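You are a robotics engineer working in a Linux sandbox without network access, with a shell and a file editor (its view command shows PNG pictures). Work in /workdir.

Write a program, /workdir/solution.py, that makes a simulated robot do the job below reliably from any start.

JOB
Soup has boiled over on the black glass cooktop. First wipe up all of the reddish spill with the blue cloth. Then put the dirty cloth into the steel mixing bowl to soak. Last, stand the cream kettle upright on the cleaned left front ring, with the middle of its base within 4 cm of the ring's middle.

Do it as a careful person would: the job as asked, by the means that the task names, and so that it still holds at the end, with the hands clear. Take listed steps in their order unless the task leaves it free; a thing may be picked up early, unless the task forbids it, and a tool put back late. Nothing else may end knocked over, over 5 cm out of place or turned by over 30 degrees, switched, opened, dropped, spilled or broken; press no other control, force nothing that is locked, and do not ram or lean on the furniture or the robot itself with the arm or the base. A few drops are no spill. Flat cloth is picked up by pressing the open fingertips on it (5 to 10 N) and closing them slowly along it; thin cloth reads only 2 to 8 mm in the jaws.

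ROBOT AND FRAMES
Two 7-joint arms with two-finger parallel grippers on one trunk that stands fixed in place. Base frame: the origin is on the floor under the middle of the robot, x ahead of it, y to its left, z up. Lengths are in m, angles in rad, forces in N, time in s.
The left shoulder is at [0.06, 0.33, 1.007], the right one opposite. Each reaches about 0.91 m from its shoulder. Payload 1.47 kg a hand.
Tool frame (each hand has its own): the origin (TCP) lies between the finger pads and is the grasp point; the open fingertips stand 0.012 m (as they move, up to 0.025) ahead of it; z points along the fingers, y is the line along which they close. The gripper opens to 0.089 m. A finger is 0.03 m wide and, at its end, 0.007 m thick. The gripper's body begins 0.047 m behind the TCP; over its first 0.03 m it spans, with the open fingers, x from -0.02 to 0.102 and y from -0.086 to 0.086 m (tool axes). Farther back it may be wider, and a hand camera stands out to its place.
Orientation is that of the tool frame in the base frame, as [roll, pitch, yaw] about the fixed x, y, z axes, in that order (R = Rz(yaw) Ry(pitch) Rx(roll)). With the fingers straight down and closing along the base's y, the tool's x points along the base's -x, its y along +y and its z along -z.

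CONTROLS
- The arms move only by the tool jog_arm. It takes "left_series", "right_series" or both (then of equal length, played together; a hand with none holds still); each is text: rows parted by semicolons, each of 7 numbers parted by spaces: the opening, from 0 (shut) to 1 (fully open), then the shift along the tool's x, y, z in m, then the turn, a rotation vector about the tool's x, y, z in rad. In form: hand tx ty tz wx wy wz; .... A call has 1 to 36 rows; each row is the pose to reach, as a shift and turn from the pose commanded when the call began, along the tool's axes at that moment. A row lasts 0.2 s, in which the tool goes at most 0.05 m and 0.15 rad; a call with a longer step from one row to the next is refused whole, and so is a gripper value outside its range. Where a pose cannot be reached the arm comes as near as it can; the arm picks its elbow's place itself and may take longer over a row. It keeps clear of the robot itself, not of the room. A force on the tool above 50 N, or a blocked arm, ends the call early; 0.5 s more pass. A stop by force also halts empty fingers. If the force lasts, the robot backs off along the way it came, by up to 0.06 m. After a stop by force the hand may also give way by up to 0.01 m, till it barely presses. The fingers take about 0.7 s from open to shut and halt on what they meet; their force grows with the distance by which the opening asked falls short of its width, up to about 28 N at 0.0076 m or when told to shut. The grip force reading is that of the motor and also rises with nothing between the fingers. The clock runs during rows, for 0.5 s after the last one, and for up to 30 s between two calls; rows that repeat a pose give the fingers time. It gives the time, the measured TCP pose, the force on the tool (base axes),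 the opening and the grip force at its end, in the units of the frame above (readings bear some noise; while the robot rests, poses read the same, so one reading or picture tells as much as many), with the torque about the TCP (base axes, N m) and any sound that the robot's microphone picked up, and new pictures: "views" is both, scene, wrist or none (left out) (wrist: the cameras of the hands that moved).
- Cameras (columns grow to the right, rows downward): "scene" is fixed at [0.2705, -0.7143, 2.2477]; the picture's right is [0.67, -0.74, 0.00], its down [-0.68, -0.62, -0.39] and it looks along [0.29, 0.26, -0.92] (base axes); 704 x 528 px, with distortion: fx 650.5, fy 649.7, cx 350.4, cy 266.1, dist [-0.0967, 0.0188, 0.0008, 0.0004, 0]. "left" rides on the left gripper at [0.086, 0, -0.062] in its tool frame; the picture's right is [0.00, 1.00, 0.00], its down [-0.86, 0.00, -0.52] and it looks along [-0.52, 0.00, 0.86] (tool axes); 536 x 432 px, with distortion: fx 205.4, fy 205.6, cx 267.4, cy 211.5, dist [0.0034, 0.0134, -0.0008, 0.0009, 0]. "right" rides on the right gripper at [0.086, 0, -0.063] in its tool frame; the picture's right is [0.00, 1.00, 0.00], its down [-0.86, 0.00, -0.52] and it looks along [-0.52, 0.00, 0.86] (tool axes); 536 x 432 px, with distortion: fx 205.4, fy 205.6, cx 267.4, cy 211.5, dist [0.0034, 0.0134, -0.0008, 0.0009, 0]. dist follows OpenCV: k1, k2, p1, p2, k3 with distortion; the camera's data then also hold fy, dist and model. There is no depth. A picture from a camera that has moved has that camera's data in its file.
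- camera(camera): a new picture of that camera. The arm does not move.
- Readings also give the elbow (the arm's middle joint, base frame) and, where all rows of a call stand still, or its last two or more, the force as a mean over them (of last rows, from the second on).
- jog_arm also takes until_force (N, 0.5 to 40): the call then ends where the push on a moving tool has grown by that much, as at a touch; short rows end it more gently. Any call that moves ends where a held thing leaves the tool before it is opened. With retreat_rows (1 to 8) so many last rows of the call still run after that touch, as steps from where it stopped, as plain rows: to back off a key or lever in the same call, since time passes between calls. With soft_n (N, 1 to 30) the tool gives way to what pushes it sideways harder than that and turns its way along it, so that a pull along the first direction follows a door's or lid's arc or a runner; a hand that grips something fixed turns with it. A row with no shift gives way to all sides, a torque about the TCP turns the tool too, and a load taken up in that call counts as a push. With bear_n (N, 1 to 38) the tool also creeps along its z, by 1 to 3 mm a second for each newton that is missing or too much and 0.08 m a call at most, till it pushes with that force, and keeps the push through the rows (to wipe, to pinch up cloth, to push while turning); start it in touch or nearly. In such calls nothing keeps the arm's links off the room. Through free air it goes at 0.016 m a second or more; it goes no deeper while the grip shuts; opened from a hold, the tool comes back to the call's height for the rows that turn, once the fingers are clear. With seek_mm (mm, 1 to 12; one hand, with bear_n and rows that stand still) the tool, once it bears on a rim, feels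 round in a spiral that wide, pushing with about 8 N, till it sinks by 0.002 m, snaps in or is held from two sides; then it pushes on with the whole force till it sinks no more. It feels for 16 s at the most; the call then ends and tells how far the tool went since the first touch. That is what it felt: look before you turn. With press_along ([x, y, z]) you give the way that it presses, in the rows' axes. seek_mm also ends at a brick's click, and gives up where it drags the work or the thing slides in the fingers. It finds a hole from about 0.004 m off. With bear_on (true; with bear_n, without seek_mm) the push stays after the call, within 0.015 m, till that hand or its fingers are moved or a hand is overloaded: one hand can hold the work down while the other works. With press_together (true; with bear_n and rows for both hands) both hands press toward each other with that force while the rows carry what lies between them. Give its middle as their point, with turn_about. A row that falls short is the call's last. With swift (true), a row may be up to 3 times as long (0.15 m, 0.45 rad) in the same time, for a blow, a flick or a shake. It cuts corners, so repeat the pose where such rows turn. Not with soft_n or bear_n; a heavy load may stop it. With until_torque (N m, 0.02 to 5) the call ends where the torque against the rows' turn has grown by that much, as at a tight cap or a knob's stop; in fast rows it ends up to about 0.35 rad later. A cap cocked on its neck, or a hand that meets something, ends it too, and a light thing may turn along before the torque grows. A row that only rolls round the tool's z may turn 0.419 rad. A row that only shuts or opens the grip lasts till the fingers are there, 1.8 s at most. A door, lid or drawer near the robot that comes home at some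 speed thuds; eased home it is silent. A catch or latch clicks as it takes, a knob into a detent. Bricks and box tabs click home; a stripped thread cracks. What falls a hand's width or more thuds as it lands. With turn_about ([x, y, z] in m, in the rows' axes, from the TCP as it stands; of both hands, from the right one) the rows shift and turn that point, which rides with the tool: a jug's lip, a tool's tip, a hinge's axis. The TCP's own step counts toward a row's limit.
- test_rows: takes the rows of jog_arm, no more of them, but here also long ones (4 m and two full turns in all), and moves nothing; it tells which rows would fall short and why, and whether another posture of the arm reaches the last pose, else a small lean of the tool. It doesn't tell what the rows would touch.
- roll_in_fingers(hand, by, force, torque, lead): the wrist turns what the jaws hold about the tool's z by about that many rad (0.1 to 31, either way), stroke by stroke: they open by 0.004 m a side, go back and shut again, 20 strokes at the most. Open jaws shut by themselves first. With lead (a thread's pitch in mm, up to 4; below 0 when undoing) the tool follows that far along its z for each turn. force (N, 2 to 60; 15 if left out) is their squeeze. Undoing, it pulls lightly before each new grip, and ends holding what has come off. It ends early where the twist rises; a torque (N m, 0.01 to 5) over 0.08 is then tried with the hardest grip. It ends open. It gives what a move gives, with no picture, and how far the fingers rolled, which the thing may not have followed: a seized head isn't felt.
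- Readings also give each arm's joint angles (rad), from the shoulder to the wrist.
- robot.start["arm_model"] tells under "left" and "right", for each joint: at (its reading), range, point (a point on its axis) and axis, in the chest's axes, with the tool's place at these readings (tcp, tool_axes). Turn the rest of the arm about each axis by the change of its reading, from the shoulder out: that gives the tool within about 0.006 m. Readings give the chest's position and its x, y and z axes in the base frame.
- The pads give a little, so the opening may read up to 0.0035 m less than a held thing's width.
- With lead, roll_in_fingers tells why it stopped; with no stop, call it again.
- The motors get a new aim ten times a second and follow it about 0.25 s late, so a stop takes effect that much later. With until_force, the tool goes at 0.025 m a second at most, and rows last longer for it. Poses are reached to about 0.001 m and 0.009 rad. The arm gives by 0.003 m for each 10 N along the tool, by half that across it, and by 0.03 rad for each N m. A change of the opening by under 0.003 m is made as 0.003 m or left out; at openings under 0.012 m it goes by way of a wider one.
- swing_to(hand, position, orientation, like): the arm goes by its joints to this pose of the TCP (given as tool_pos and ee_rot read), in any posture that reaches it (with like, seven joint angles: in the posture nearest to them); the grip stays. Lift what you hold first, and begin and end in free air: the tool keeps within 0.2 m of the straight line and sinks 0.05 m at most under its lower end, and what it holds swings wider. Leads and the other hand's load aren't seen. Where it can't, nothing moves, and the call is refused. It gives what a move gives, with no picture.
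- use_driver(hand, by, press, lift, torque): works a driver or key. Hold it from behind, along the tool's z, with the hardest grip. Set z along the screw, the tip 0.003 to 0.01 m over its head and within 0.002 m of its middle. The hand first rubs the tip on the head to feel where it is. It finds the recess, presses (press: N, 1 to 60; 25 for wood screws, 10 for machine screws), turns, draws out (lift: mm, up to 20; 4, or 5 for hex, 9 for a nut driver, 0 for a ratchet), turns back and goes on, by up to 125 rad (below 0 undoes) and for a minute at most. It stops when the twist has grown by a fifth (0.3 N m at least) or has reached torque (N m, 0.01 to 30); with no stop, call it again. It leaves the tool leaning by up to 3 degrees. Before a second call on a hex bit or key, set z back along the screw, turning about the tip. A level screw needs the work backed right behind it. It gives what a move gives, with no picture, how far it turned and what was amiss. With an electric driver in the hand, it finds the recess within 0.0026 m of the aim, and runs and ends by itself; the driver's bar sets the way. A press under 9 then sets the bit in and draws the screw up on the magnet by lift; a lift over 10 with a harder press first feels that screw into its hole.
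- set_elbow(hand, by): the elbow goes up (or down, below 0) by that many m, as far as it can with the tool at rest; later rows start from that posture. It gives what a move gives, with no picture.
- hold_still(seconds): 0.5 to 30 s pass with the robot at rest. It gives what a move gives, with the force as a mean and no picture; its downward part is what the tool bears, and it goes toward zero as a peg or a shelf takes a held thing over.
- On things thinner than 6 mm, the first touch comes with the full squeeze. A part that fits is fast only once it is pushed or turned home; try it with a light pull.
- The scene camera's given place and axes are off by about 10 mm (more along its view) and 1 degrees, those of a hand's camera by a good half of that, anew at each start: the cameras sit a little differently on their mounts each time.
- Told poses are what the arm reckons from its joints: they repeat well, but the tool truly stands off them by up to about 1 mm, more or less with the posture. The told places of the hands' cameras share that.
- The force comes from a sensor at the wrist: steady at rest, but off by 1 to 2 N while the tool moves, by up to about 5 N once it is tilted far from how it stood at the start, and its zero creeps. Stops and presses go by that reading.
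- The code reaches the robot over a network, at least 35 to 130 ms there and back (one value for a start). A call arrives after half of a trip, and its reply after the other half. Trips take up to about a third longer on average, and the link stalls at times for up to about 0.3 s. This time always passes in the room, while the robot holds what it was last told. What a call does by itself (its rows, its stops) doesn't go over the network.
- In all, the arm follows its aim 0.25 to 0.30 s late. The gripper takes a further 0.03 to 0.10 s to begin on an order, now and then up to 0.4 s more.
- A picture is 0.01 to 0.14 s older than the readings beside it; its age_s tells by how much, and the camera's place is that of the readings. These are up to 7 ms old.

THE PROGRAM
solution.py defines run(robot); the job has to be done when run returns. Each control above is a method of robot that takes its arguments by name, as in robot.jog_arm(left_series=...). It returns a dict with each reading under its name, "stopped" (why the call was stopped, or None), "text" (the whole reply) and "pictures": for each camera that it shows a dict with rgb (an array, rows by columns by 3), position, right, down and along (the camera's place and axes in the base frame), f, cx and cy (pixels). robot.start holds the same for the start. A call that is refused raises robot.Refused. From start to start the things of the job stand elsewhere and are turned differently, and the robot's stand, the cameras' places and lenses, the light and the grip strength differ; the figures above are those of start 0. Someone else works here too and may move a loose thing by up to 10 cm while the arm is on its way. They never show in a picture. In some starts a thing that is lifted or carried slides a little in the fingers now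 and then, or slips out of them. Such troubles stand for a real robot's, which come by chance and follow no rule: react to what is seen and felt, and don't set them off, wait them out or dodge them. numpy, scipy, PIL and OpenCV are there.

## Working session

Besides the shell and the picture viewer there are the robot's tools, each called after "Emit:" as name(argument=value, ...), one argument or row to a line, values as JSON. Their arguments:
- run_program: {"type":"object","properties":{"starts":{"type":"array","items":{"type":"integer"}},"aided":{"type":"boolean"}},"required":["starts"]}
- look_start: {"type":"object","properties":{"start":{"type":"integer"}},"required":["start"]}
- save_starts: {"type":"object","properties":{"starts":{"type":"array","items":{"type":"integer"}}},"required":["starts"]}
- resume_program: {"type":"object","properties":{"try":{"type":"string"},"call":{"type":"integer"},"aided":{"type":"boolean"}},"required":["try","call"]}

Start 0 reads:
time_s: 0.0
left_tool_pos: [0.3186, -0.0321, 1.2058]
left_ee_rot: [-3.142, 0.0, -3.142]
left_contact_force: [0.0, 0.0, 0.0]
left_wrist_torque: [0.0, 0.0, 0.0]
left_gripper_width: 0.0888
left_grip_force: 0.1
left_joint angles: [0.841, 0.002, 0.11, 1.342, 0.0, 1.799, -2.192]
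left_elbow: [0.0911, 0.287, 1.2999]
right_tool_pos: [0.2503, -0.3007, 1.3168]
right_ee_rot: [-3.142, 0.0, 3.141]
right_contact_force: [0.0, 0.0, 0.0]
right_wrist_torque: [0.0, 0.0, 0.0]
right_gripper_width: 0.0888
right_grip_force: 0.0
right_joint angles: [1.107, -0.609, -0.335, 1.388, -0.26, 2.32, -2.494]
right_elbow: [0.0181, -0.4511, 1.2759]
chest position: [0.0001, -0.0001, 1.0069]
chest axes: [[1.0, -0.0002, 0.0], [0.0002, 1.0, 0.0], [0.0, 0.0, 1.0]]
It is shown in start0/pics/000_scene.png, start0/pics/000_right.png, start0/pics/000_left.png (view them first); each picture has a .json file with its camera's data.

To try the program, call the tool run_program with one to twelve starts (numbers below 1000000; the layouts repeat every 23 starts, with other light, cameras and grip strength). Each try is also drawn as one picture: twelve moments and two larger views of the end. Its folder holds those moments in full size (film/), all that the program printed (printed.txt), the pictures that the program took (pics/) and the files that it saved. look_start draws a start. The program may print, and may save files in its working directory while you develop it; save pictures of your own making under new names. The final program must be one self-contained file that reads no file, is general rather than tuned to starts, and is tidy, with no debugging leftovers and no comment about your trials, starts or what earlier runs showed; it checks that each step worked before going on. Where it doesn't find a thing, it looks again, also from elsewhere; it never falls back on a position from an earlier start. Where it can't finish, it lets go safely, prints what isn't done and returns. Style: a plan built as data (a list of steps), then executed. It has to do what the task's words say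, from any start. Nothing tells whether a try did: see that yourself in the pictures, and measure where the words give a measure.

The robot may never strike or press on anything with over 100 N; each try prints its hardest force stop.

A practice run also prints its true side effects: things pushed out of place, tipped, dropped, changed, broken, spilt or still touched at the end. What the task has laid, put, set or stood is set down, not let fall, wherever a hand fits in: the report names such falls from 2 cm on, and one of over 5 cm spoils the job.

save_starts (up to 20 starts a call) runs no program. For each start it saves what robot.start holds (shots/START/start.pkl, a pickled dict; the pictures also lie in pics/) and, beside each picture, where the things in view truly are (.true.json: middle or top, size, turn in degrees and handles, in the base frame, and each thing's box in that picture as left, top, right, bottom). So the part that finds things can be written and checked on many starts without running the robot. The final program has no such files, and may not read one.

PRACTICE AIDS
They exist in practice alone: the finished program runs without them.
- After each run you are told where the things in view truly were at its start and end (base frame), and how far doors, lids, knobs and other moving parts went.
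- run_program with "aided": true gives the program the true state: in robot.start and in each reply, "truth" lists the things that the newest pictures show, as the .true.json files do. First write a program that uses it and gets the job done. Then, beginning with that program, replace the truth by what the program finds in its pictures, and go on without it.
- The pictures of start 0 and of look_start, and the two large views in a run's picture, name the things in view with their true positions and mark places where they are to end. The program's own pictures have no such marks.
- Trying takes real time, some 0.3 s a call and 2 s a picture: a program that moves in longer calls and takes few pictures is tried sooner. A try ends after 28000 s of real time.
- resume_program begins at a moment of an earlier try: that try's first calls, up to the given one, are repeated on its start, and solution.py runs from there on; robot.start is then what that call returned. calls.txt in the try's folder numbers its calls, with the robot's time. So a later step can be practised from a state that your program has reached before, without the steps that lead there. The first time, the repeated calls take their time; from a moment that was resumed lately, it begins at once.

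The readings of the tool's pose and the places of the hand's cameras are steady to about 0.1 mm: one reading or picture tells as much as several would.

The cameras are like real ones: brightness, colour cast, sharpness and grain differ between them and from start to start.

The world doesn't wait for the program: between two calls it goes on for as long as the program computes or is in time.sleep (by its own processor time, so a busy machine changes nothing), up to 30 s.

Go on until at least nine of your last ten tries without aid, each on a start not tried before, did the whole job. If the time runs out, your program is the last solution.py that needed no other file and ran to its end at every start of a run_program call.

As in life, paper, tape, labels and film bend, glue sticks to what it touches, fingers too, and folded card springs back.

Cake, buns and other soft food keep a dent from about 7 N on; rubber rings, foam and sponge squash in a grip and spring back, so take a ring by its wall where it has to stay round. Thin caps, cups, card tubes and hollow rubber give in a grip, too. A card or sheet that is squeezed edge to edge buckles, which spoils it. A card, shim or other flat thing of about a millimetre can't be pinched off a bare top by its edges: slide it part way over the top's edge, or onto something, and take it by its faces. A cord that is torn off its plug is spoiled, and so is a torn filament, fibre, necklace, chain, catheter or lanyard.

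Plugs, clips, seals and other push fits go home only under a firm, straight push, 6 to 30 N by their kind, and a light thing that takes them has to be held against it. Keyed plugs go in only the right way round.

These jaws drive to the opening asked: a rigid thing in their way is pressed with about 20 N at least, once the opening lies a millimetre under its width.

```bash
cd /workdir; ls -laR . | head -50; cat start0/pics/*.json; nproc; free -g; python3 -c "import cv2, scipy, numpy; print(cv2.__version__, scipy.__version__, numpy.__version__)"; pip list 2>/dev/null
```

```text
.:
total 16
drwxr-xr-x  4 agent agent 4096 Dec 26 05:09 .
drwxr-xr-x 22 root  root  4096 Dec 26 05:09 ..
drwxr-xr-x  2 agent agent 4096 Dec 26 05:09 pics
drwxr-xr-x  3 agent agent 4096 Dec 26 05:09 start0

./pics:
total 8
drwxr-xr-x 2 agent agent 4096 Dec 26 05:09 .
drwxr-xr-x 4 agent agent 4096 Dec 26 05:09 ..

./start0:
total 12
drwxr-xr-x 3 agent agent 4096 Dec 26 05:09 .
drwxr-xr-x 4 agent agent 4096 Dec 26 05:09 ..
drwxr-xr-x 2 agent agent 4096 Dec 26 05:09 pics

./start0/pics:
total 1260
drwxr-xr-x 2 agent agent   4096 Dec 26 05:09 .
drwxr-xr-x 3 agent agent   4096 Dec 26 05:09 ..
-rw-r--r-- 1 agent agent    274 Jan  1  1970 000_left.json
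-rw-r--r-- 1 agent agent 344976 Jan  1  1970 000_left.png
-rw-r--r-- 1 agent agent    275 Jan  1  1970 000_right.json
-rw-r--r-- 1 agent agent 361691 Jan  1  1970 000_right.png
-rw-r--r-- 1 agent agent    276 Jan  1  1970 000_scene.json
-rw-r--r-- 1 agent agent 553943 Jan  1  1970 000_scene.png
{"position": [0.2337, -0.0309, 1.2669], "right": [0.0011, 1.0, -0.0012], "down": [0.8566, -0.0003, 0.516], "along": [0.516, -0.0016, -0.8566], "f": 205.4, "cx": 267.4, "cy": 211.5, "fy": 205.6, "dist": [0.0034, 0.0134, -0.0008, 0.0009, 0], "model": "radial", "age_s": 0.078}{"position": [0.1627, -0.3008, 1.3804], "right": [-0.0005, 1.0, -0.0018], "down": [0.8563, 0.0015, 0.5164], "along": [0.5164, -0.0013, -0.8563], "f": 205.4, "cx": 267.4, "cy": 211.5, "fy": 205.6, "dist": [0.0034, 0.0134, -0.0008, 0.0009, 0], "model": "radial", "age_s": 0.08}{"position": [0.2705, -0.7143, 2.2477], "right": [0.6718, -0.7408, 0.0], "down": [-0.6821, -0.6185, -0.3901], "along": [0.2889, 0.262, -0.9208], "f": 650.5, "cx": 350.4, "cy": 266.1, "fy": 649.7, "dist": [-0.0967, 0.0188, 0.0008, 0.0004, 0], "model": "radial", "age_s": 0.086}2
               total        used        free      shared  buff/cache   available
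Mem:               3           0           3           0           0           3
Swap:              0           0           0
4.12.0 1.16.1 2.3.5
```

View /workdir/start0/pics/000_scene.png

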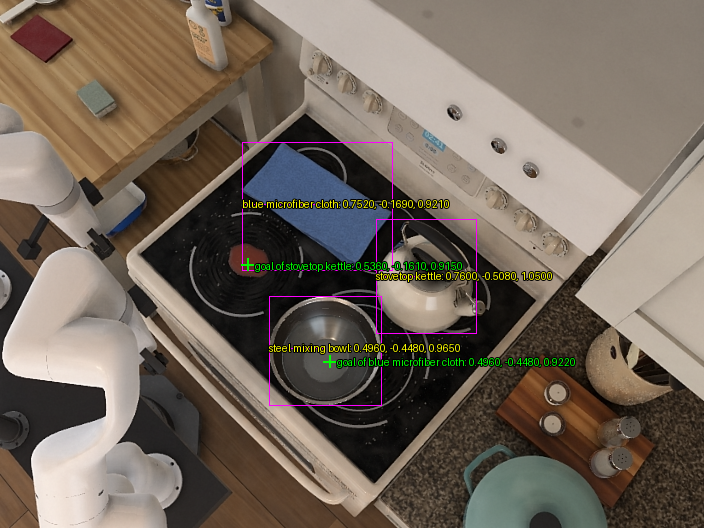

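View /workdir/start0/pics/000_left.png

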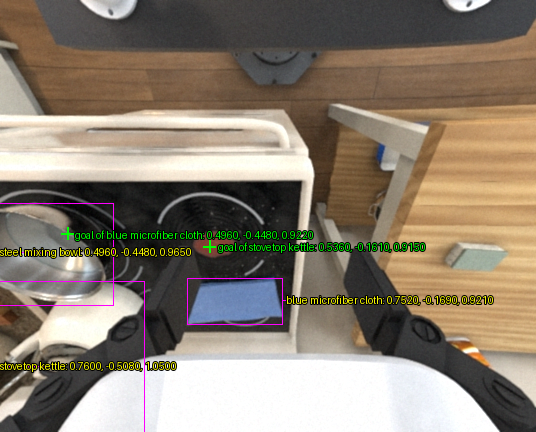

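View /workdir/start0/pics/000_right.png

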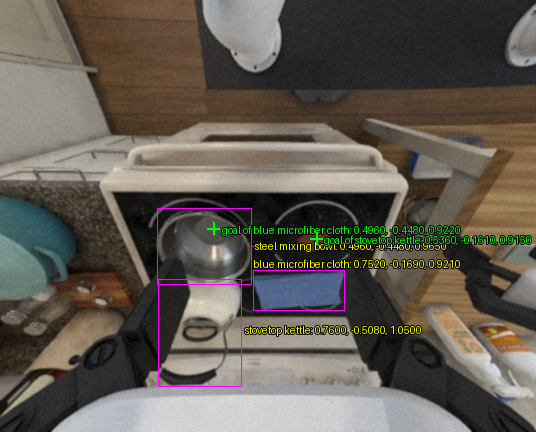

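Emit:
save_starts(
  starts=[0,1,2,3,4,5,6,7,8,9,10,11,12,13,14,15,16,17,18,19],
)

```text
shots/0: start.pkl, pics/000_scene.true.json, pics/000_right.true.json, pics/000_left.true.json
shots/1: start.pkl, pics/000_scene.true.json, pics/000_right.true.json, pics/000_left.true.json
shots/2: start.pkl, pics/000_scene.true.json, pics/000_right.true.json, pics/000_left.true.json
shots/3: start.pkl, pics/000_scene.true.json, pics/000_right.true.json, pics/000_left.true.json
shots/4: start.pkl, pics/000_scene.true.json, pics/000_right.true.json, pics/000_left.true.json
shots/5: start.pkl, pics/000_scene.true.json, pics/000_right.true.json, pics/000_left.true.json
shots/6: start.pkl, pics/000_scene.true.json, pics/000_right.true.json, pics/000_left.true.json
shots/7: start.pkl, pics/000_scene.true.json, pics/000_right.true.json, pics/000_left.true.json
shots/8: start.pkl, pics/000_scene.true.json, pics/000_right.true.json, pics/000_left.true.json
shots/9: start.pkl, pics/000_scene.true.json, pics/000_right.true.json, pics/000_left.true.json
shots/10: start.pkl, pics/000_scene.true.json, pics/000_right.true.json, pics/000_left.true.json
shots/11: start.pkl, pics/000_scene.true.json, pics/000_right.true.json, pics/000_left.true.json
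shots/12: start.pkl, pics/000_scene.true.json, pics/000_right.true.json, pics/000_left.true.json
shots/13: start.pkl, pics/000_scene.true.json, pics/000_right.true.json, pics/000_left.true.json
shots/14: start.pkl, pics/000_scene.true.json, pics/000_right.true.json, pics/000_left.true.json
shots/15: start.pkl, pics/000_scene.true.json, pics/000_right.true.json, pics/000_left.true.json
shots/16: start.pkl, pics/000_scene.true.json, pics/000_right.true.json, pics/000_left.true.json
shots/17: start.pkl, pics/000_scene.true.json, pics/000_right.true.json, pics/000_left.true.json
shots/18: start.pkl, pics/000_scene.true.json, pics/000_right.true.json, pics/000_left.true.json
shots/19: start.pkl, pics/000_scene.true.json, pics/000_right.true.json, pics/000_left.true.json
```

Emit:
save_starts(
  starts=[20,21,22,23,24,25,26,27,28,29,30,31,32,33,34,35,36,37,38,39],
)

```text
shots/20: start.pkl, pics/000_scene.true.json, pics/000_right.true.json, pics/000_left.true.json
shots/21: start.pkl, pics/000_scene.true.json, pics/000_right.true.json, pics/000_left.true.json
shots/22: start.pkl, pics/000_scene.true.json, pics/000_right.true.json, pics/000_left.true.json
shots/23: start.pkl, pics/000_scene.true.json, pics/000_right.true.json, pics/000_left.true.json
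shots/24: start.pkl, pics/000_scene.true.json, pics/000_right.true.json, pics/000_left.true.json
shots/25: start.pkl, pics/000_scene.true.json, pics/000_right.true.json, pics/000_left.true.json
shots/26: start.pkl, pics/000_scene.true.json, pics/000_right.true.json, pics/000_left.true.json
shots/27: start.pkl, pics/000_scene.true.json, pics/000_right.true.json, pics/000_left.true.json
shots/28: start.pkl, pics/000_scene.true.json, pics/000_right.true.json, pics/000_left.true.json
shots/29: start.pkl, pics/000_scene.true.json, pics/000_right.true.json, pics/000_left.true.json
shots/30: start.pkl, pics/000_scene.true.json, pics/000_right.true.json, pics/000_left.true.json
shots/31: start.pkl, pics/000_scene.true.json, pics/000_right.true.json, pics/000_left.true.json
shots/32: start.pkl, pics/000_scene.true.json, pics/000_right.true.json, pics/000_left.true.json
shots/33: start.pkl, pics/000_scene.true.json, pics/000_right.true.json, pics/000_left.true.json
shots/34: start.pkl, pics/000_scene.true.json, pics/000_right.true.json, pics/000_left.true.json
shots/35: start.pkl, pics/000_scene.true.json, pics/000_right.true.json, pics/000_left.true.json
shots/36: start.pkl, pics/000_scene.true.json, pics/000_right.true.json, pics/000_left.true.json
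shots/37: start.pkl, pics/000_scene.true.json, pics/000_right.true.json, pics/000_left.true.json
shots/38: start.pkl, pics/000_scene.true.json, pics/000_right.true.json, pics/000_left.true.json
shots/39: start.pkl, pics/000_scene.true.json, pics/000_right.true.json, pics/000_left.true.json
```

```bash
cd /workdir; ls -R shots/0; cat shots/0/pics/000_scene.true.json; echo; python3 -c "
import pickle
d=pickle.load(open('shots/0/start.pkl','rb'))
for k,v in d.items():
    if k=='pictures':
        for c,p in v.items(): print(c,{a:(b if a!='rgb' else b.shape) for a,b in p.items()})
    else: print(k,repr(v))
"
```

```text
shots/0:
pics
start.pkl

shots/0/pics:
000_left.json
000_left.png
000_left.true.json
000_right.json
000_right.png
000_right.true.json
000_scene.json
000_scene.png
000_scene.true.json
{"time_s": 0.0, "things": [{"name": "blue microfiber cloth", "centre": [0.752, -0.169, 0.921], "corners": [[0.849, -0.315, 0.927], [0.813, 0.003, 0.918], [0.654, -0.022, 0.918], [0.687, -0.343, 0.918]], "top_z": 0.929, "own_corners": [[0.687, -0.343, 0.918], [0.7, -0.342, 0.925], [0.656, -0.023, 0.924], [0.654, -0.022, 0.918]], "lies_open": 0.52, "box": [242, 142, 392, 270]}, {"name": "steel mixing bowl", "centre": [0.496, -0.448, 0.965], "size": [0.22, 0.217, 0.1], "yaw": 22.0, "tilt": 0, "foot_top_z": [0.915, 1.015], "box": [269, 296, 381, 405]}, {"name": "stovetop kettle", "centre": [0.76, -0.508, 1.05], "size": [0.242, 0.201, 0.269], "yaw": -90.0, "tilt": 0, "foot_top_z": [0.915, 1.184], "handles": [[0.76, -0.49, 1.17]], "box": [376, 219, 476, 333]}, {"name": "left front ring", "top": [0.536, -0.161, 0.915], "size": [0.25, 0.25], "yaw": -90.0}]}
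stopped None
text 'time_s: 0.0\nleft_tool_pos: [0.3186, -0.0321, 1.2058]\nleft_ee_rot: [-3.142, 0.0, -3.142]\nleft_contact_force: [0.0, 0.0, 0.0]\nleft_wrist_torque: [0.0, 0.0, 0.0]\nleft_gripper_width: 0.0888\nleft_grip_force: 0.1\nleft_joint angles: [0.841, 0.002, 0.11, 1.342, 0.0, 1.799, -2.192]\nleft_elbow: [0.0911, 0.287, 1.2999]\nright_tool_pos: [0.2503, -0.3007, 1.3168]\nright_ee_rot: [-3.142, 0.0, 3.141]\nright_contact_force: [0.0, 0.0, 0.0]\nright_wrist_torque: [0.0, 0.0, 0.0]\nright_gripper_width: 0.0888\nright_grip_force: 0.0\nright_joint angles: [1.107, -0.609, -0.335, 1.388, -0.26, 2.32, -2.494]\nright_elbow: [0.0181, -0.4511, 1.2759]\nchest position: [0.0001, -0.0001, 1.0069]\nchest axes: [[1.0, -0.0002, 0.0], [0.0002, 1.0, 0.0], [0.0, 0.0, 1.0]]'
time_s 0.0
left_tool_pos [0.3186, -0.0321, 1.2058]
left_ee_rot [-3.142, 0.0, -3.142]
left_contact_force [0.0, 0.0, 0.0]
left_wrist_torque [0.0, 0.0, 0.0]
left_gripper_width 0.0888
left_grip_force 0.1
left_joint angles [0.841, 0.002, 0.11, 1.342, 0.0, 1.799, -2.192]
left_elbow [0.0911, 0.287, 1.2999]
right_tool_pos [0.2503, -0.3007, 1.3168]
right_ee_rot [-3.142, 0.0, 3.141]
right_contact_force [0.0, 0.0, 0.0]
right_wrist_torque [0.0, 0.0, 0.0]
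right_gripper_width 0.0888
right_grip_force 0.0
right_joint angles [1.107, -0.609, -0.335, 1.388, -0.26, 2.32, -2.494]
right_elbow [0.0181, -0.4511, 1.2759]
chest position [0.0001, -0.0001, 1.0069]
chest axes [[1.0, -0.0002, 0.0], [0.0002, 1.0, 0.0], [0.0, 0.0, 1.0]]
scene {'position': array([ 0.2705, -0.7143,  2.2477]), 'right': array([ 0.6718, -0.7408,  0.    ]), 'down': array([-0.6821, -0.6185, -0.3901]), 'along': array([ 0.2889,  0.262 , -0.9208]), 'f': 650.5, 'cx': 350.4, 'cy': 266.1, 'fy': 649.7, 'dist': array([-0.0967,  0.0188,  0.0008,  0.0004,  0.    ]), 'model': 'radial', 'age_s': 0.086, 'rgb': (528, 704, 3)}
right {'position': array([ 0.1627, -0.3008,  1.3804]), 'right': array([-5.0e-04,  1.0e+00, -1.8e-03]), 'down': array([0.8563, 0.0015, 0.5164]), 'along': array([ 0.5164, -0.0013, -0.8563]), 'f': 205.4, 'cx': 267.4, 'cy': 211.5, 'fy': 205.6, 'dist': array([ 0.0034,  0.0134, -0.0008,  0.0009,  0.    ]), 'model': 'radial', 'age_s': 0.08, 'rgb': (432, 536, 3)}
left {'position': array([ 0.2337, -0.0309,  1.2669]), 'right': array([ 0.0011,  1.    , -0.0012]), 'down': array([ 8.566e-01, -3.000e-04,  5.160e-01]), 'along': array([ 0.516 , -0.0016, -0.8566]), 'f': 205.4, 'cx': 267.4, 'cy': 211.5, 'fy': 205.6, 'dist': array([ 0.0034,  0.0134, -0.0008,  0.0009,  0.    ]), 'model': 'radial', 'age_s': 0.078, 'rgb': (432, 536, 3)}
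arm_model {'left': {'at': [0.84055, 0.00122, 0.1103, 1.34233, 0.00017, 1.79891, -2.19144], 'range': [[-3.05433, 3.05433], [-2.02458, 2.05949], [-3.05433, 3.05433], [-0.05236, 3.15905], [-3.05433, 3.05433], [-1.65806, 3.10669], [-3.05433, 3.05433]], 'point': [[0.06, 0.33, 0.0], [0.06, 0.33, 0.0], [0.0603, 0.3297, 0.293], [0.0908, 0.287, 0.2929], [0.2745, 0.0296, 0.4456], [0.2745, 0.0296, 0.4456], [0.3186, -0.0322, 0.3486]], 'axis': [[0.0, 0.0, -1.0], [0.745, 0.6671, 0.0], [-0.0008, 0.0009, -1.0], [0.8139, 0.581, -0.0001], [-0.5661, 0.7929, -0.2253], [0.8139, 0.581, -0.0003], [0.0007, -0.0005, 1.0]], 'slides': [False, False, False, False, False, False, False], 'tcp': [0.3185, -0.0321, 0.1988], 'tool_axes': [[-1.0, 0.0007, 0.0007], [0.0007, 1.0, 0.0005], [-0.0007, 0.0005, -1.0]]}, 'right': {'at': [1.10602, -0.60929, -0.33545, 1.38771, -0.26005, 2.31989, -2.49408], 'range': [[-3.05433, 3.05433], [-2.02458, 2.05949], [-3.05433, 3.05433], [-0.05236, 3.15905], [-3.05433, 3.05433], [-1.65806, 3.10669], [-3.05433, 3.05433]], 'point': [[0.06, -0.33, 0.0], [0.06, -0.33, 0.0], [-0.0152, -0.4799, 0.2403], [0.0185, -0.4513, 0.2686], [0.1899, -0.3465, 0.5567], [0.1899, -0.3465, 0.5567], [0.2504, -0.3006, 0.4596]], 'axis': [[0.0, 0.0, 1.0], [-0.8939, 0.4482, 0.0], [-0.2565, -0.5116, 0.82], [-0.7231, 0.6646, 0.1884], [0.5839, 0.4423, 0.6808], [-0.6039, 0.797, 0.0001], [-0.0004, -0.0001, -1.0]], 'slides': [False, False, False, False, False, False, False], 'tcp': [0.2504, -0.3006, 0.3098], 'tool_axes': [[-1.0, -0.0009, 0.0004], [-0.0009, 1.0, -0.0001], [-0.0004, -0.0001, -1.0]]}}
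```

```bash
cd /workdir; mkdir -p dev; cat > dev/mont.py <<'E'
import pickle,cv2,numpy as np
for k in range(4):
    ims=[]
    for s in range(k*6,k*6+6):
        d=pickle.load(open(f'shots/{s}/start.pkl','rb'))
        im=d['pictures']['scene']['rgb'][:,:,::-1].copy()
        cv2.putText(im,str(s),(10,30),0,1,(0,255,255),2)
        ims.append(im)
    cv2.imwrite(f'dev/m{k}.jpg',np.vstack([np.hstack(ims[:3]),np.hstack(ims[3:])]),[1,90])
E
python3 dev/mont.py
```

```text
(no output)
```

View /workdir/dev/m0.jpg

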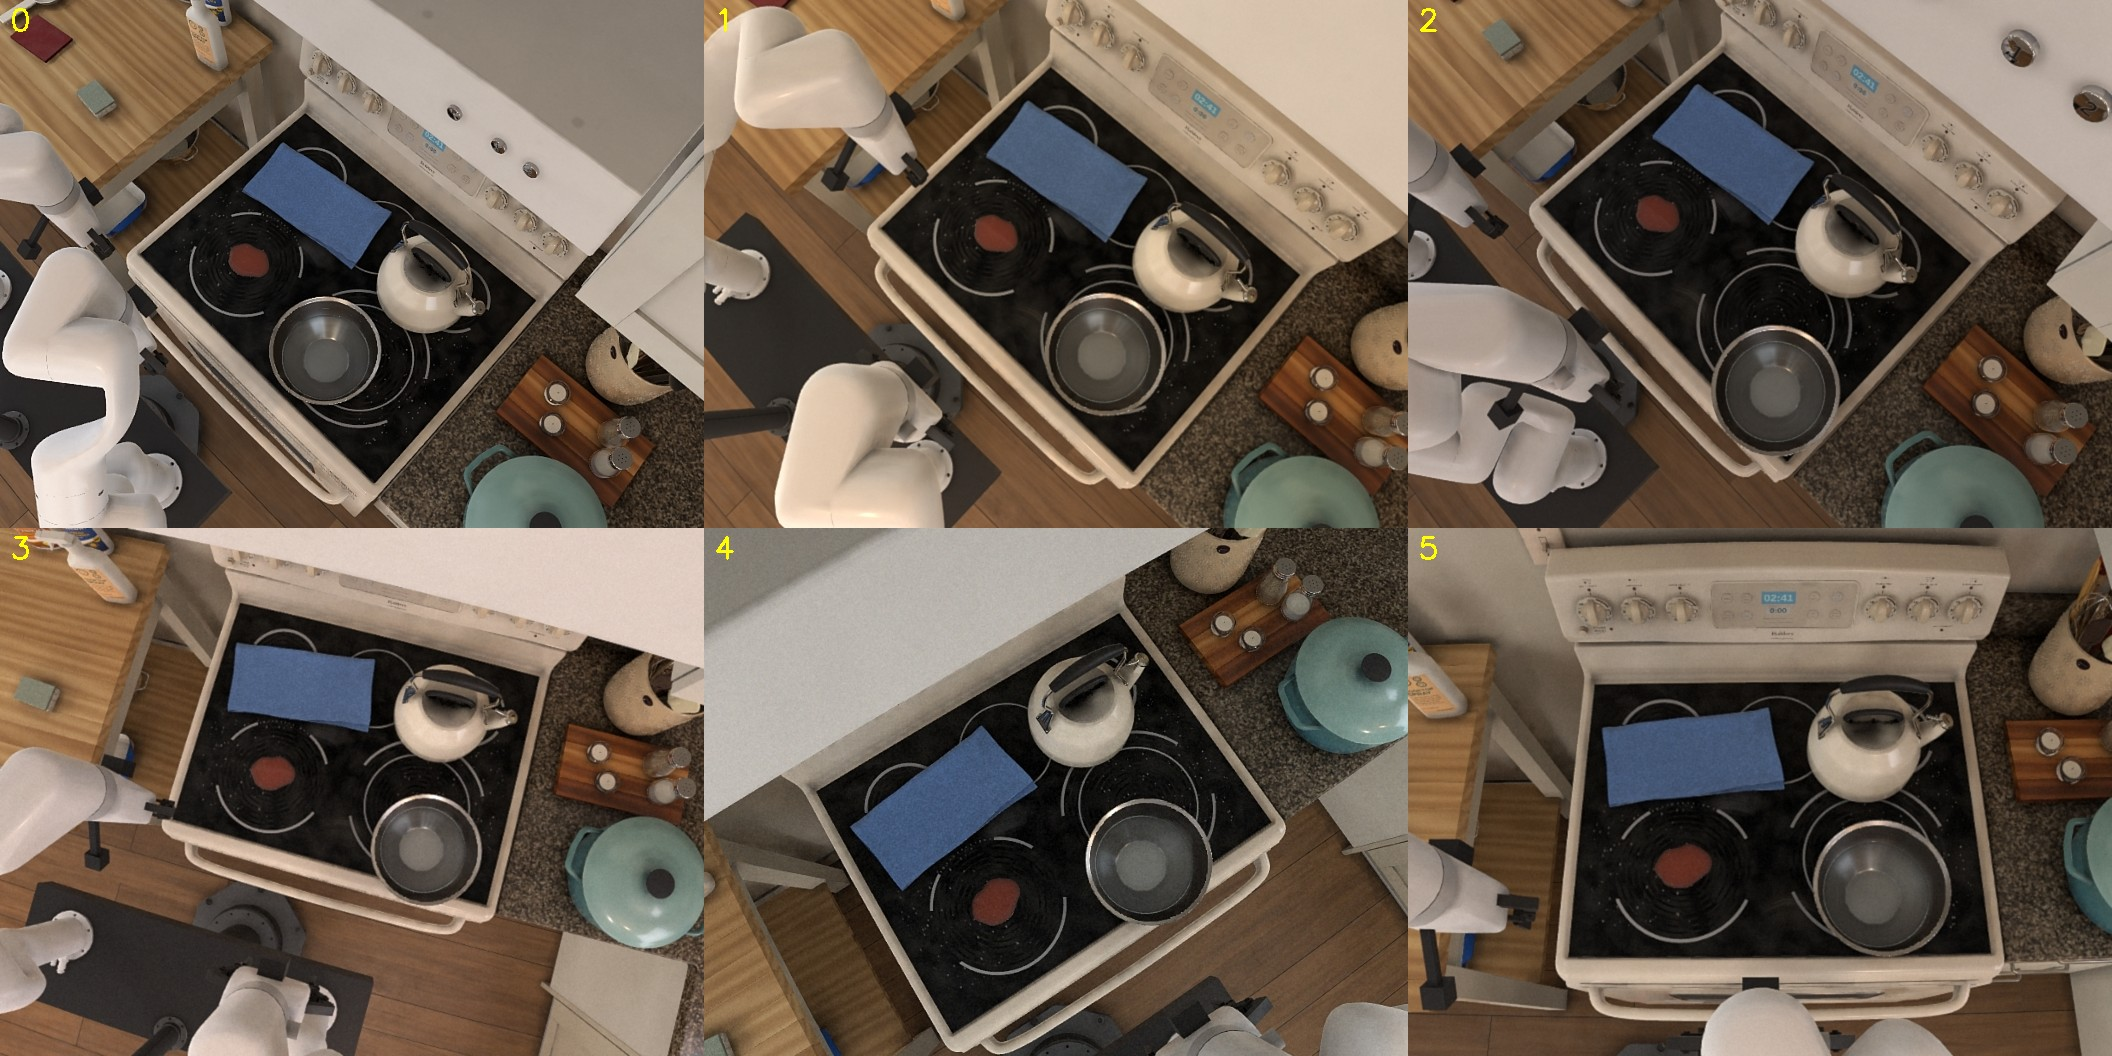

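View /workdir/dev/m1.jpg

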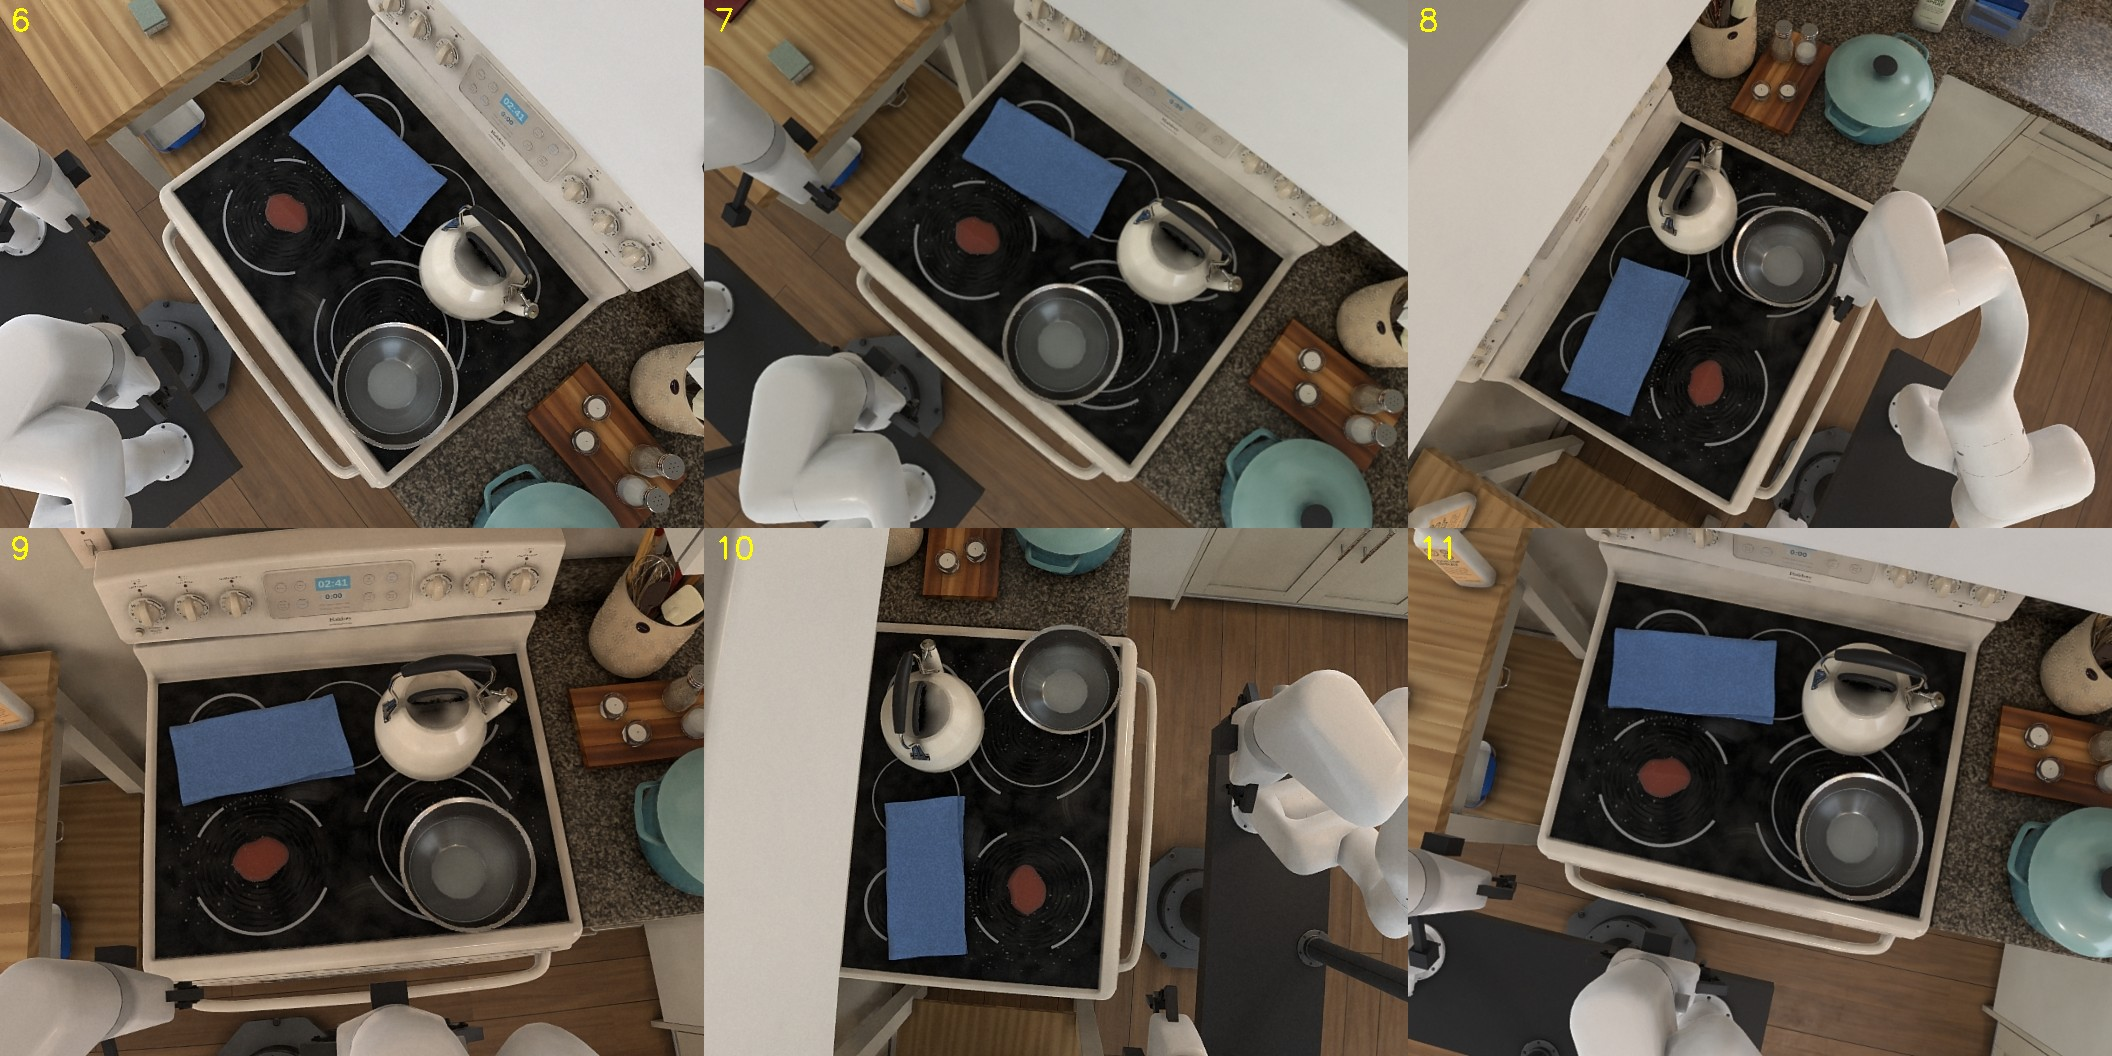

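```bash
cd /workdir; python3 -c "
import pickle,json,numpy as np
for s in range(28):
    d=pickle.load(open(f'shots/{s}/start.pkl','rb'))
    t={x['name']:x for x in json.load(open(f'shots/{s}/pics/000_scene.true.json'))['things']}
    c=t['blue microfiber cloth'];b=t['steel mixing bowl'];k=t['stovetop kettle'];r=t['left front ring']
    C=np.array(c['corners'])
    print(s,'ring',r['top'],r['size'][0],r['yaw'],'cl',c['centre'],np.round([np.linalg.norm(C[0]-C[1]),np.linalg.norm(C[1]-C[2]),np.degrees(np.arctan2(*(C[0]-C[1])[1::-1]))],2),'bowl',b['centre'][:2],b['size'],'k',k['centre'][:2],k['size'],k['yaw'],k['handles'][0], [n for n in t][4:])
for s in range(0,28,3):
    d=pickle.load(open(f'shots/{s}/start.pkl','rb'))
    print(d['left_tool_pos'],d['right_tool_pos'],d['chest position'],d['pictures']['scene']['position'])
"
```

```text
0 ring [0.536, -0.161, 0.915] 0.25 -90.0 cl [0.752, -0.169, 0.921] [  0.32   0.16 -83.54] bowl [0.496, -0.448] [0.22, 0.217, 0.1] k [0.76, -0.508] [0.242, 0.201, 0.269] -90.0 [0.76, -0.49, 1.17] []
1 ring [0.536, -0.111, 0.915] 0.25 -90.0 cl [0.752, -0.119, 0.921] [  0.32   0.16 -83.54] bowl [0.506, -0.444] [0.22, 0.217, 0.1] k [0.76, -0.458] [0.242, 0.201, 0.269] -90.0 [0.76, -0.44, 1.17] ['left front knob', 'left rear knob']
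2 ring [0.536, -0.111, 0.915] 0.25 -90.0 cl [0.752, -0.119, 0.921] [  0.32   0.16 -83.54] bowl [0.458, -0.536] [0.22, 0.217, 0.1] k [0.76, -0.458] [0.242, 0.201, 0.269] -90.0 [0.76, -0.44, 1.17] []
3 ring [0.586, -0.111, 0.915] 0.25 -90.0 cl [0.802, -0.119, 0.921] [  0.32   0.16 -83.54] bowl [0.514, -0.471] [0.22, 0.217, 0.1] k [0.81, -0.458] [0.242, 0.201, 0.269] -90.0 [0.81, -0.44, 1.17] []
4 ring [0.536, -0.161, 0.915] 0.25 -90.0 cl [0.752, -0.169, 0.921] [  0.32   0.16 -83.54] bowl [0.452, -0.426] [0.22, 0.217, 0.1] k [0.76, -0.508] [0.242, 0.201, 0.269] -90.0 [0.76, -0.49, 1.17] []
5 ring [0.536, -0.161, 0.915] 0.25 -90.0 cl [0.752, -0.169, 0.921] [  0.32   0.16 -83.54] bowl [0.482, -0.491] [0.22, 0.217, 0.1] k [0.76, -0.508] [0.242, 0.201, 0.269] -90.0 [0.76, -0.49, 1.17] []
6 ring [0.586, -0.111, 0.915] 0.25 -90.0 cl [0.802, -0.119, 0.921] [  0.32   0.16 -83.54] bowl [0.544, -0.517] [0.22, 0.217, 0.1] k [0.81, -0.458] [0.242, 0.201, 0.269] -90.0 [0.81, -0.44, 1.17] []
7 ring [0.586, -0.111, 0.915] 0.25 -90.0 cl [0.802, -0.119, 0.921] [  0.32   0.16 -83.54] bowl [0.53, -0.389] [0.22, 0.217, 0.1] k [0.81, -0.458] [0.242, 0.201, 0.269] -90.0 [0.81, -0.44, 1.17] []
8 ring [0.536, -0.161, 0.915] 0.25 -90.0 cl [0.752, -0.169, 0.921] [  0.32   0.16 -83.54] bowl [0.515, -0.471] [0.22, 0.217, 0.1] k [0.76, -0.508] [0.242, 0.201, 0.269] -90.0 [0.76, -0.49, 1.17] ['kettle lid']
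9 ring [0.536, -0.111, 0.915] 0.25 -90.0 cl [0.752, -0.119, 0.921] [  0.32   0.16 -83.54] bowl [0.485, -0.457] [0.22, 0.217, 0.1] k [0.76, -0.458] [0.242, 0.201, 0.269] -90.0 [0.76, -0.44, 1.17] []
10 ring [0.586, -0.111, 0.915] 0.25 -90.0 cl [0.802, -0.119, 0.921] [  0.32   0.16 -83.54] bowl [0.544, -0.528] [0.22, 0.217, 0.1] k [0.81, -0.458] [0.242, 0.201, 0.269] -90.0 [0.81, -0.44, 1.17] []
11 ring [0.536, -0.161, 0.915] 0.25 -90.0 cl [0.752, -0.169, 0.921] [  0.32   0.16 -83.54] bowl [0.504, -0.534] [0.22, 0.217, 0.1] k [0.76, -0.508] [0.242, 0.201, 0.269] -90.0 [0.76, -0.49, 1.17] []
12 ring [0.536, -0.161, 0.915] 0.25 -90.0 cl [0.752, -0.169, 0.921] [  0.32   0.16 -83.54] bowl [0.471, -0.477] [0.22, 0.217, 0.1] k [0.76, -0.508] [0.242, 0.201, 0.269] -90.0 [0.76, -0.49, 1.17] []
13 ring [0.536, -0.111, 0.915] 0.25 -90.0 cl [0.752, -0.119, 0.921] [  0.32   0.16 -83.54] bowl [0.505, -0.464] [0.22, 0.217, 0.1] k [0.76, -0.458] [0.242, 0.201, 0.269] -90.0 [0.76, -0.44, 1.17] []
14 ring [0.536, -0.061, 0.915] 0.25 -90.0 cl [0.752, -0.069, 0.921] [  0.32   0.16 -83.54] bowl [0.481, -0.342] [0.22, 0.217, 0.1] k [0.76, -0.408] [0.242, 0.201, 0.269] -90.0 [0.76, -0.39, 1.17] []
15 ring [0.586, -0.111, 0.915] 0.25 -90.0 cl [0.802, -0.119, 0.921] [  0.32   0.16 -83.54] bowl [0.545, -0.538] [0.22, 0.217, 0.1] k [0.81, -0.458] [0.242, 0.201, 0.269] -90.0 [0.81, -0.44, 1.17] []
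16 ring [0.586, -0.111, 0.915] 0.25 -90.0 cl [0.802, -0.119, 0.921] [  0.32   0.16 -83.54] bowl [0.57, -0.48] [0.22, 0.217, 0.1] k [0.81, -0.458] [0.242, 0.201, 0.269] -90.0 [0.81, -0.44, 1.17] []
17 ring [0.536, -0.111, 0.915] 0.25 -90.0 cl [0.752, -0.119, 0.921] [  0.32   0.16 -83.54] bowl [0.494, -0.495] [0.22, 0.217, 0.1] k [0.76, -0.458] [0.242, 0.201, 0.269] -90.0 [0.76, -0.44, 1.17] []
18 ring [0.586, -0.111, 0.915] 0.25 -90.0 cl [0.802, -0.119, 0.921] [  0.32   0.16 -83.54] bowl [0.559, -0.523] [0.22, 0.217, 0.1] k [0.81, -0.458] [0.242, 0.201, 0.269] -90.0 [0.81, -0.44, 1.17] []
19 ring [0.536, -0.061, 0.915] 0.25 -90.0 cl [0.752, -0.069, 0.921] [  0.32   0.16 -83.54] bowl [0.477, -0.42] [0.22, 0.217, 0.1] k [0.76, -0.408] [0.242, 0.201, 0.269] -90.0 [0.76, -0.39, 1.17] []
20 ring [0.536, -0.161, 0.915] 0.25 -90.0 cl [0.752, -0.169, 0.921] [  0.32   0.16 -83.54] bowl [0.478, -0.501] [0.22, 0.217, 0.1] k [0.76, -0.508] [0.242, 0.201, 0.269] -90.0 [0.76, -0.49, 1.17] []
21 ring [0.586, -0.111, 0.915] 0.25 -90.0 cl [0.802, -0.119, 0.921] [  0.32   0.16 -83.54] bowl [0.548, -0.479] [0.22, 0.217, 0.1] k [0.81, -0.458] [0.242, 0.201, 0.269] -90.0 [0.81, -0.44, 1.17] []
22 ring [0.536, -0.161, 0.915] 0.25 -90.0 cl [0.752, -0.169, 0.921] [  0.32   0.16 -83.54] bowl [0.442, -0.496] [0.22, 0.217, 0.1] k [0.76, -0.508] [0.242, 0.201, 0.269] -90.0 [0.76, -0.49, 1.17] []
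23 ring [0.536, -0.161, 0.915] 0.25 -90.0 cl [0.752, -0.169, 0.921] [  0.32   0.16 -83.54] bowl [0.496, -0.448] [0.22, 0.217, 0.1] k [0.76, -0.508] [0.242, 0.201, 0.269] -90.0 [0.76, -0.49, 1.17] []
24 ring [0.536, -0.111, 0.915] 0.25 -90.0 cl [0.752, -0.119, 0.921] [  0.32   0.16 -83.54] bowl [0.506, -0.444] [0.22, 0.217, 0.1] k [0.76, -0.458] [0.242, 0.201, 0.269] -90.0 [0.76, -0.44, 1.17] ['left front knob', 'power boost button', 'left rear knob']
25 ring [0.536, -0.111, 0.915] 0.25 -90.0 cl [0.752, -0.119, 0.921] [  0.32   0.16 -83.54] bowl [0.458, -0.536] [0.22, 0.217, 0.1] k [0.76, -0.458] [0.242, 0.201, 0.269] -90.0 [0.76, -0.44, 1.17] []
26 ring [0.586, -0.111, 0.915] 0.25 -90.0 cl [0.802, -0.119, 0.921] [  0.32   0.16 -83.54] bowl [0.514, -0.471] [0.22, 0.217, 0.1] k [0.81, -0.458] [0.242, 0.201, 0.269] -90.0 [0.81, -0.44, 1.17] []
27 ring [0.536, -0.161, 0.915] 0.25 -90.0 cl [0.752, -0.169, 0.921] [  0.32   0.16 -83.54] bowl [0.452, -0.426] [0.22, 0.217, 0.1] k [0.76, -0.508] [0.242, 0.201, 0.269] -90.0 [0.76, -0.49, 1.17] []
[0.3186, -0.0321, 1.2058] [0.2503, -0.3007, 1.3168] [0.0001, -0.0001, 1.0069] [ 0.2705 -0.7143  2.2477]
[0.4626, 0.0173, 1.2261] [0.274, -0.28, 1.2801] [-0.0001, -0.0001, 1.0068] [ 0.4906 -0.3443  1.9946]
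[0.32, -0.0071, 1.2054] [0.2785, -0.2748, 1.2377] [0.0001, 0.0, 1.007] [ 0.4879 -0.4677  1.9626]
[0.3203, -0.01, 1.206] [0.2624, -0.2906, 1.2902] [-0.0001, -0.0001, 1.0071] [ 0.3173 -0.2686  1.9489]
[0.3178, -0.0408, 1.2056] [0.2428, -0.3072, 1.3026] [-0.0, 0.0003, 1.007] [ 0.3786 -0.3636  1.9788]
[0.319, -0.0256, 1.2062] [0.2069, -0.2442, 1.3176] [-0.0001, -0.0, 1.0071] [ 0.5054 -0.0309  1.9451]
[0.3205, -0.003, 1.206] [0.2921, -0.2609, 1.2466] [-0.0001, -0.0002, 1.0069] [ 0.363  -0.3583  1.9647]
[0.3204, 0.004, 1.2058] [0.2229, -0.2296, 1.3321] [-0.0001, -0.0, 1.0071] [ 0.4097 -0.393   1.9926]
[0.5183, 0.055, 1.2058] [0.267, -0.2868, 1.25] [0.0003, -0.0002, 1.0068] [ 0.4415 -0.4127  1.9812]
[0.32, 0.0139, 1.2063] [0.2789, -0.2758, 1.2576] [-0.0001, -0.0001, 1.0071] [ 0.3517 -0.1976  1.9919]
```

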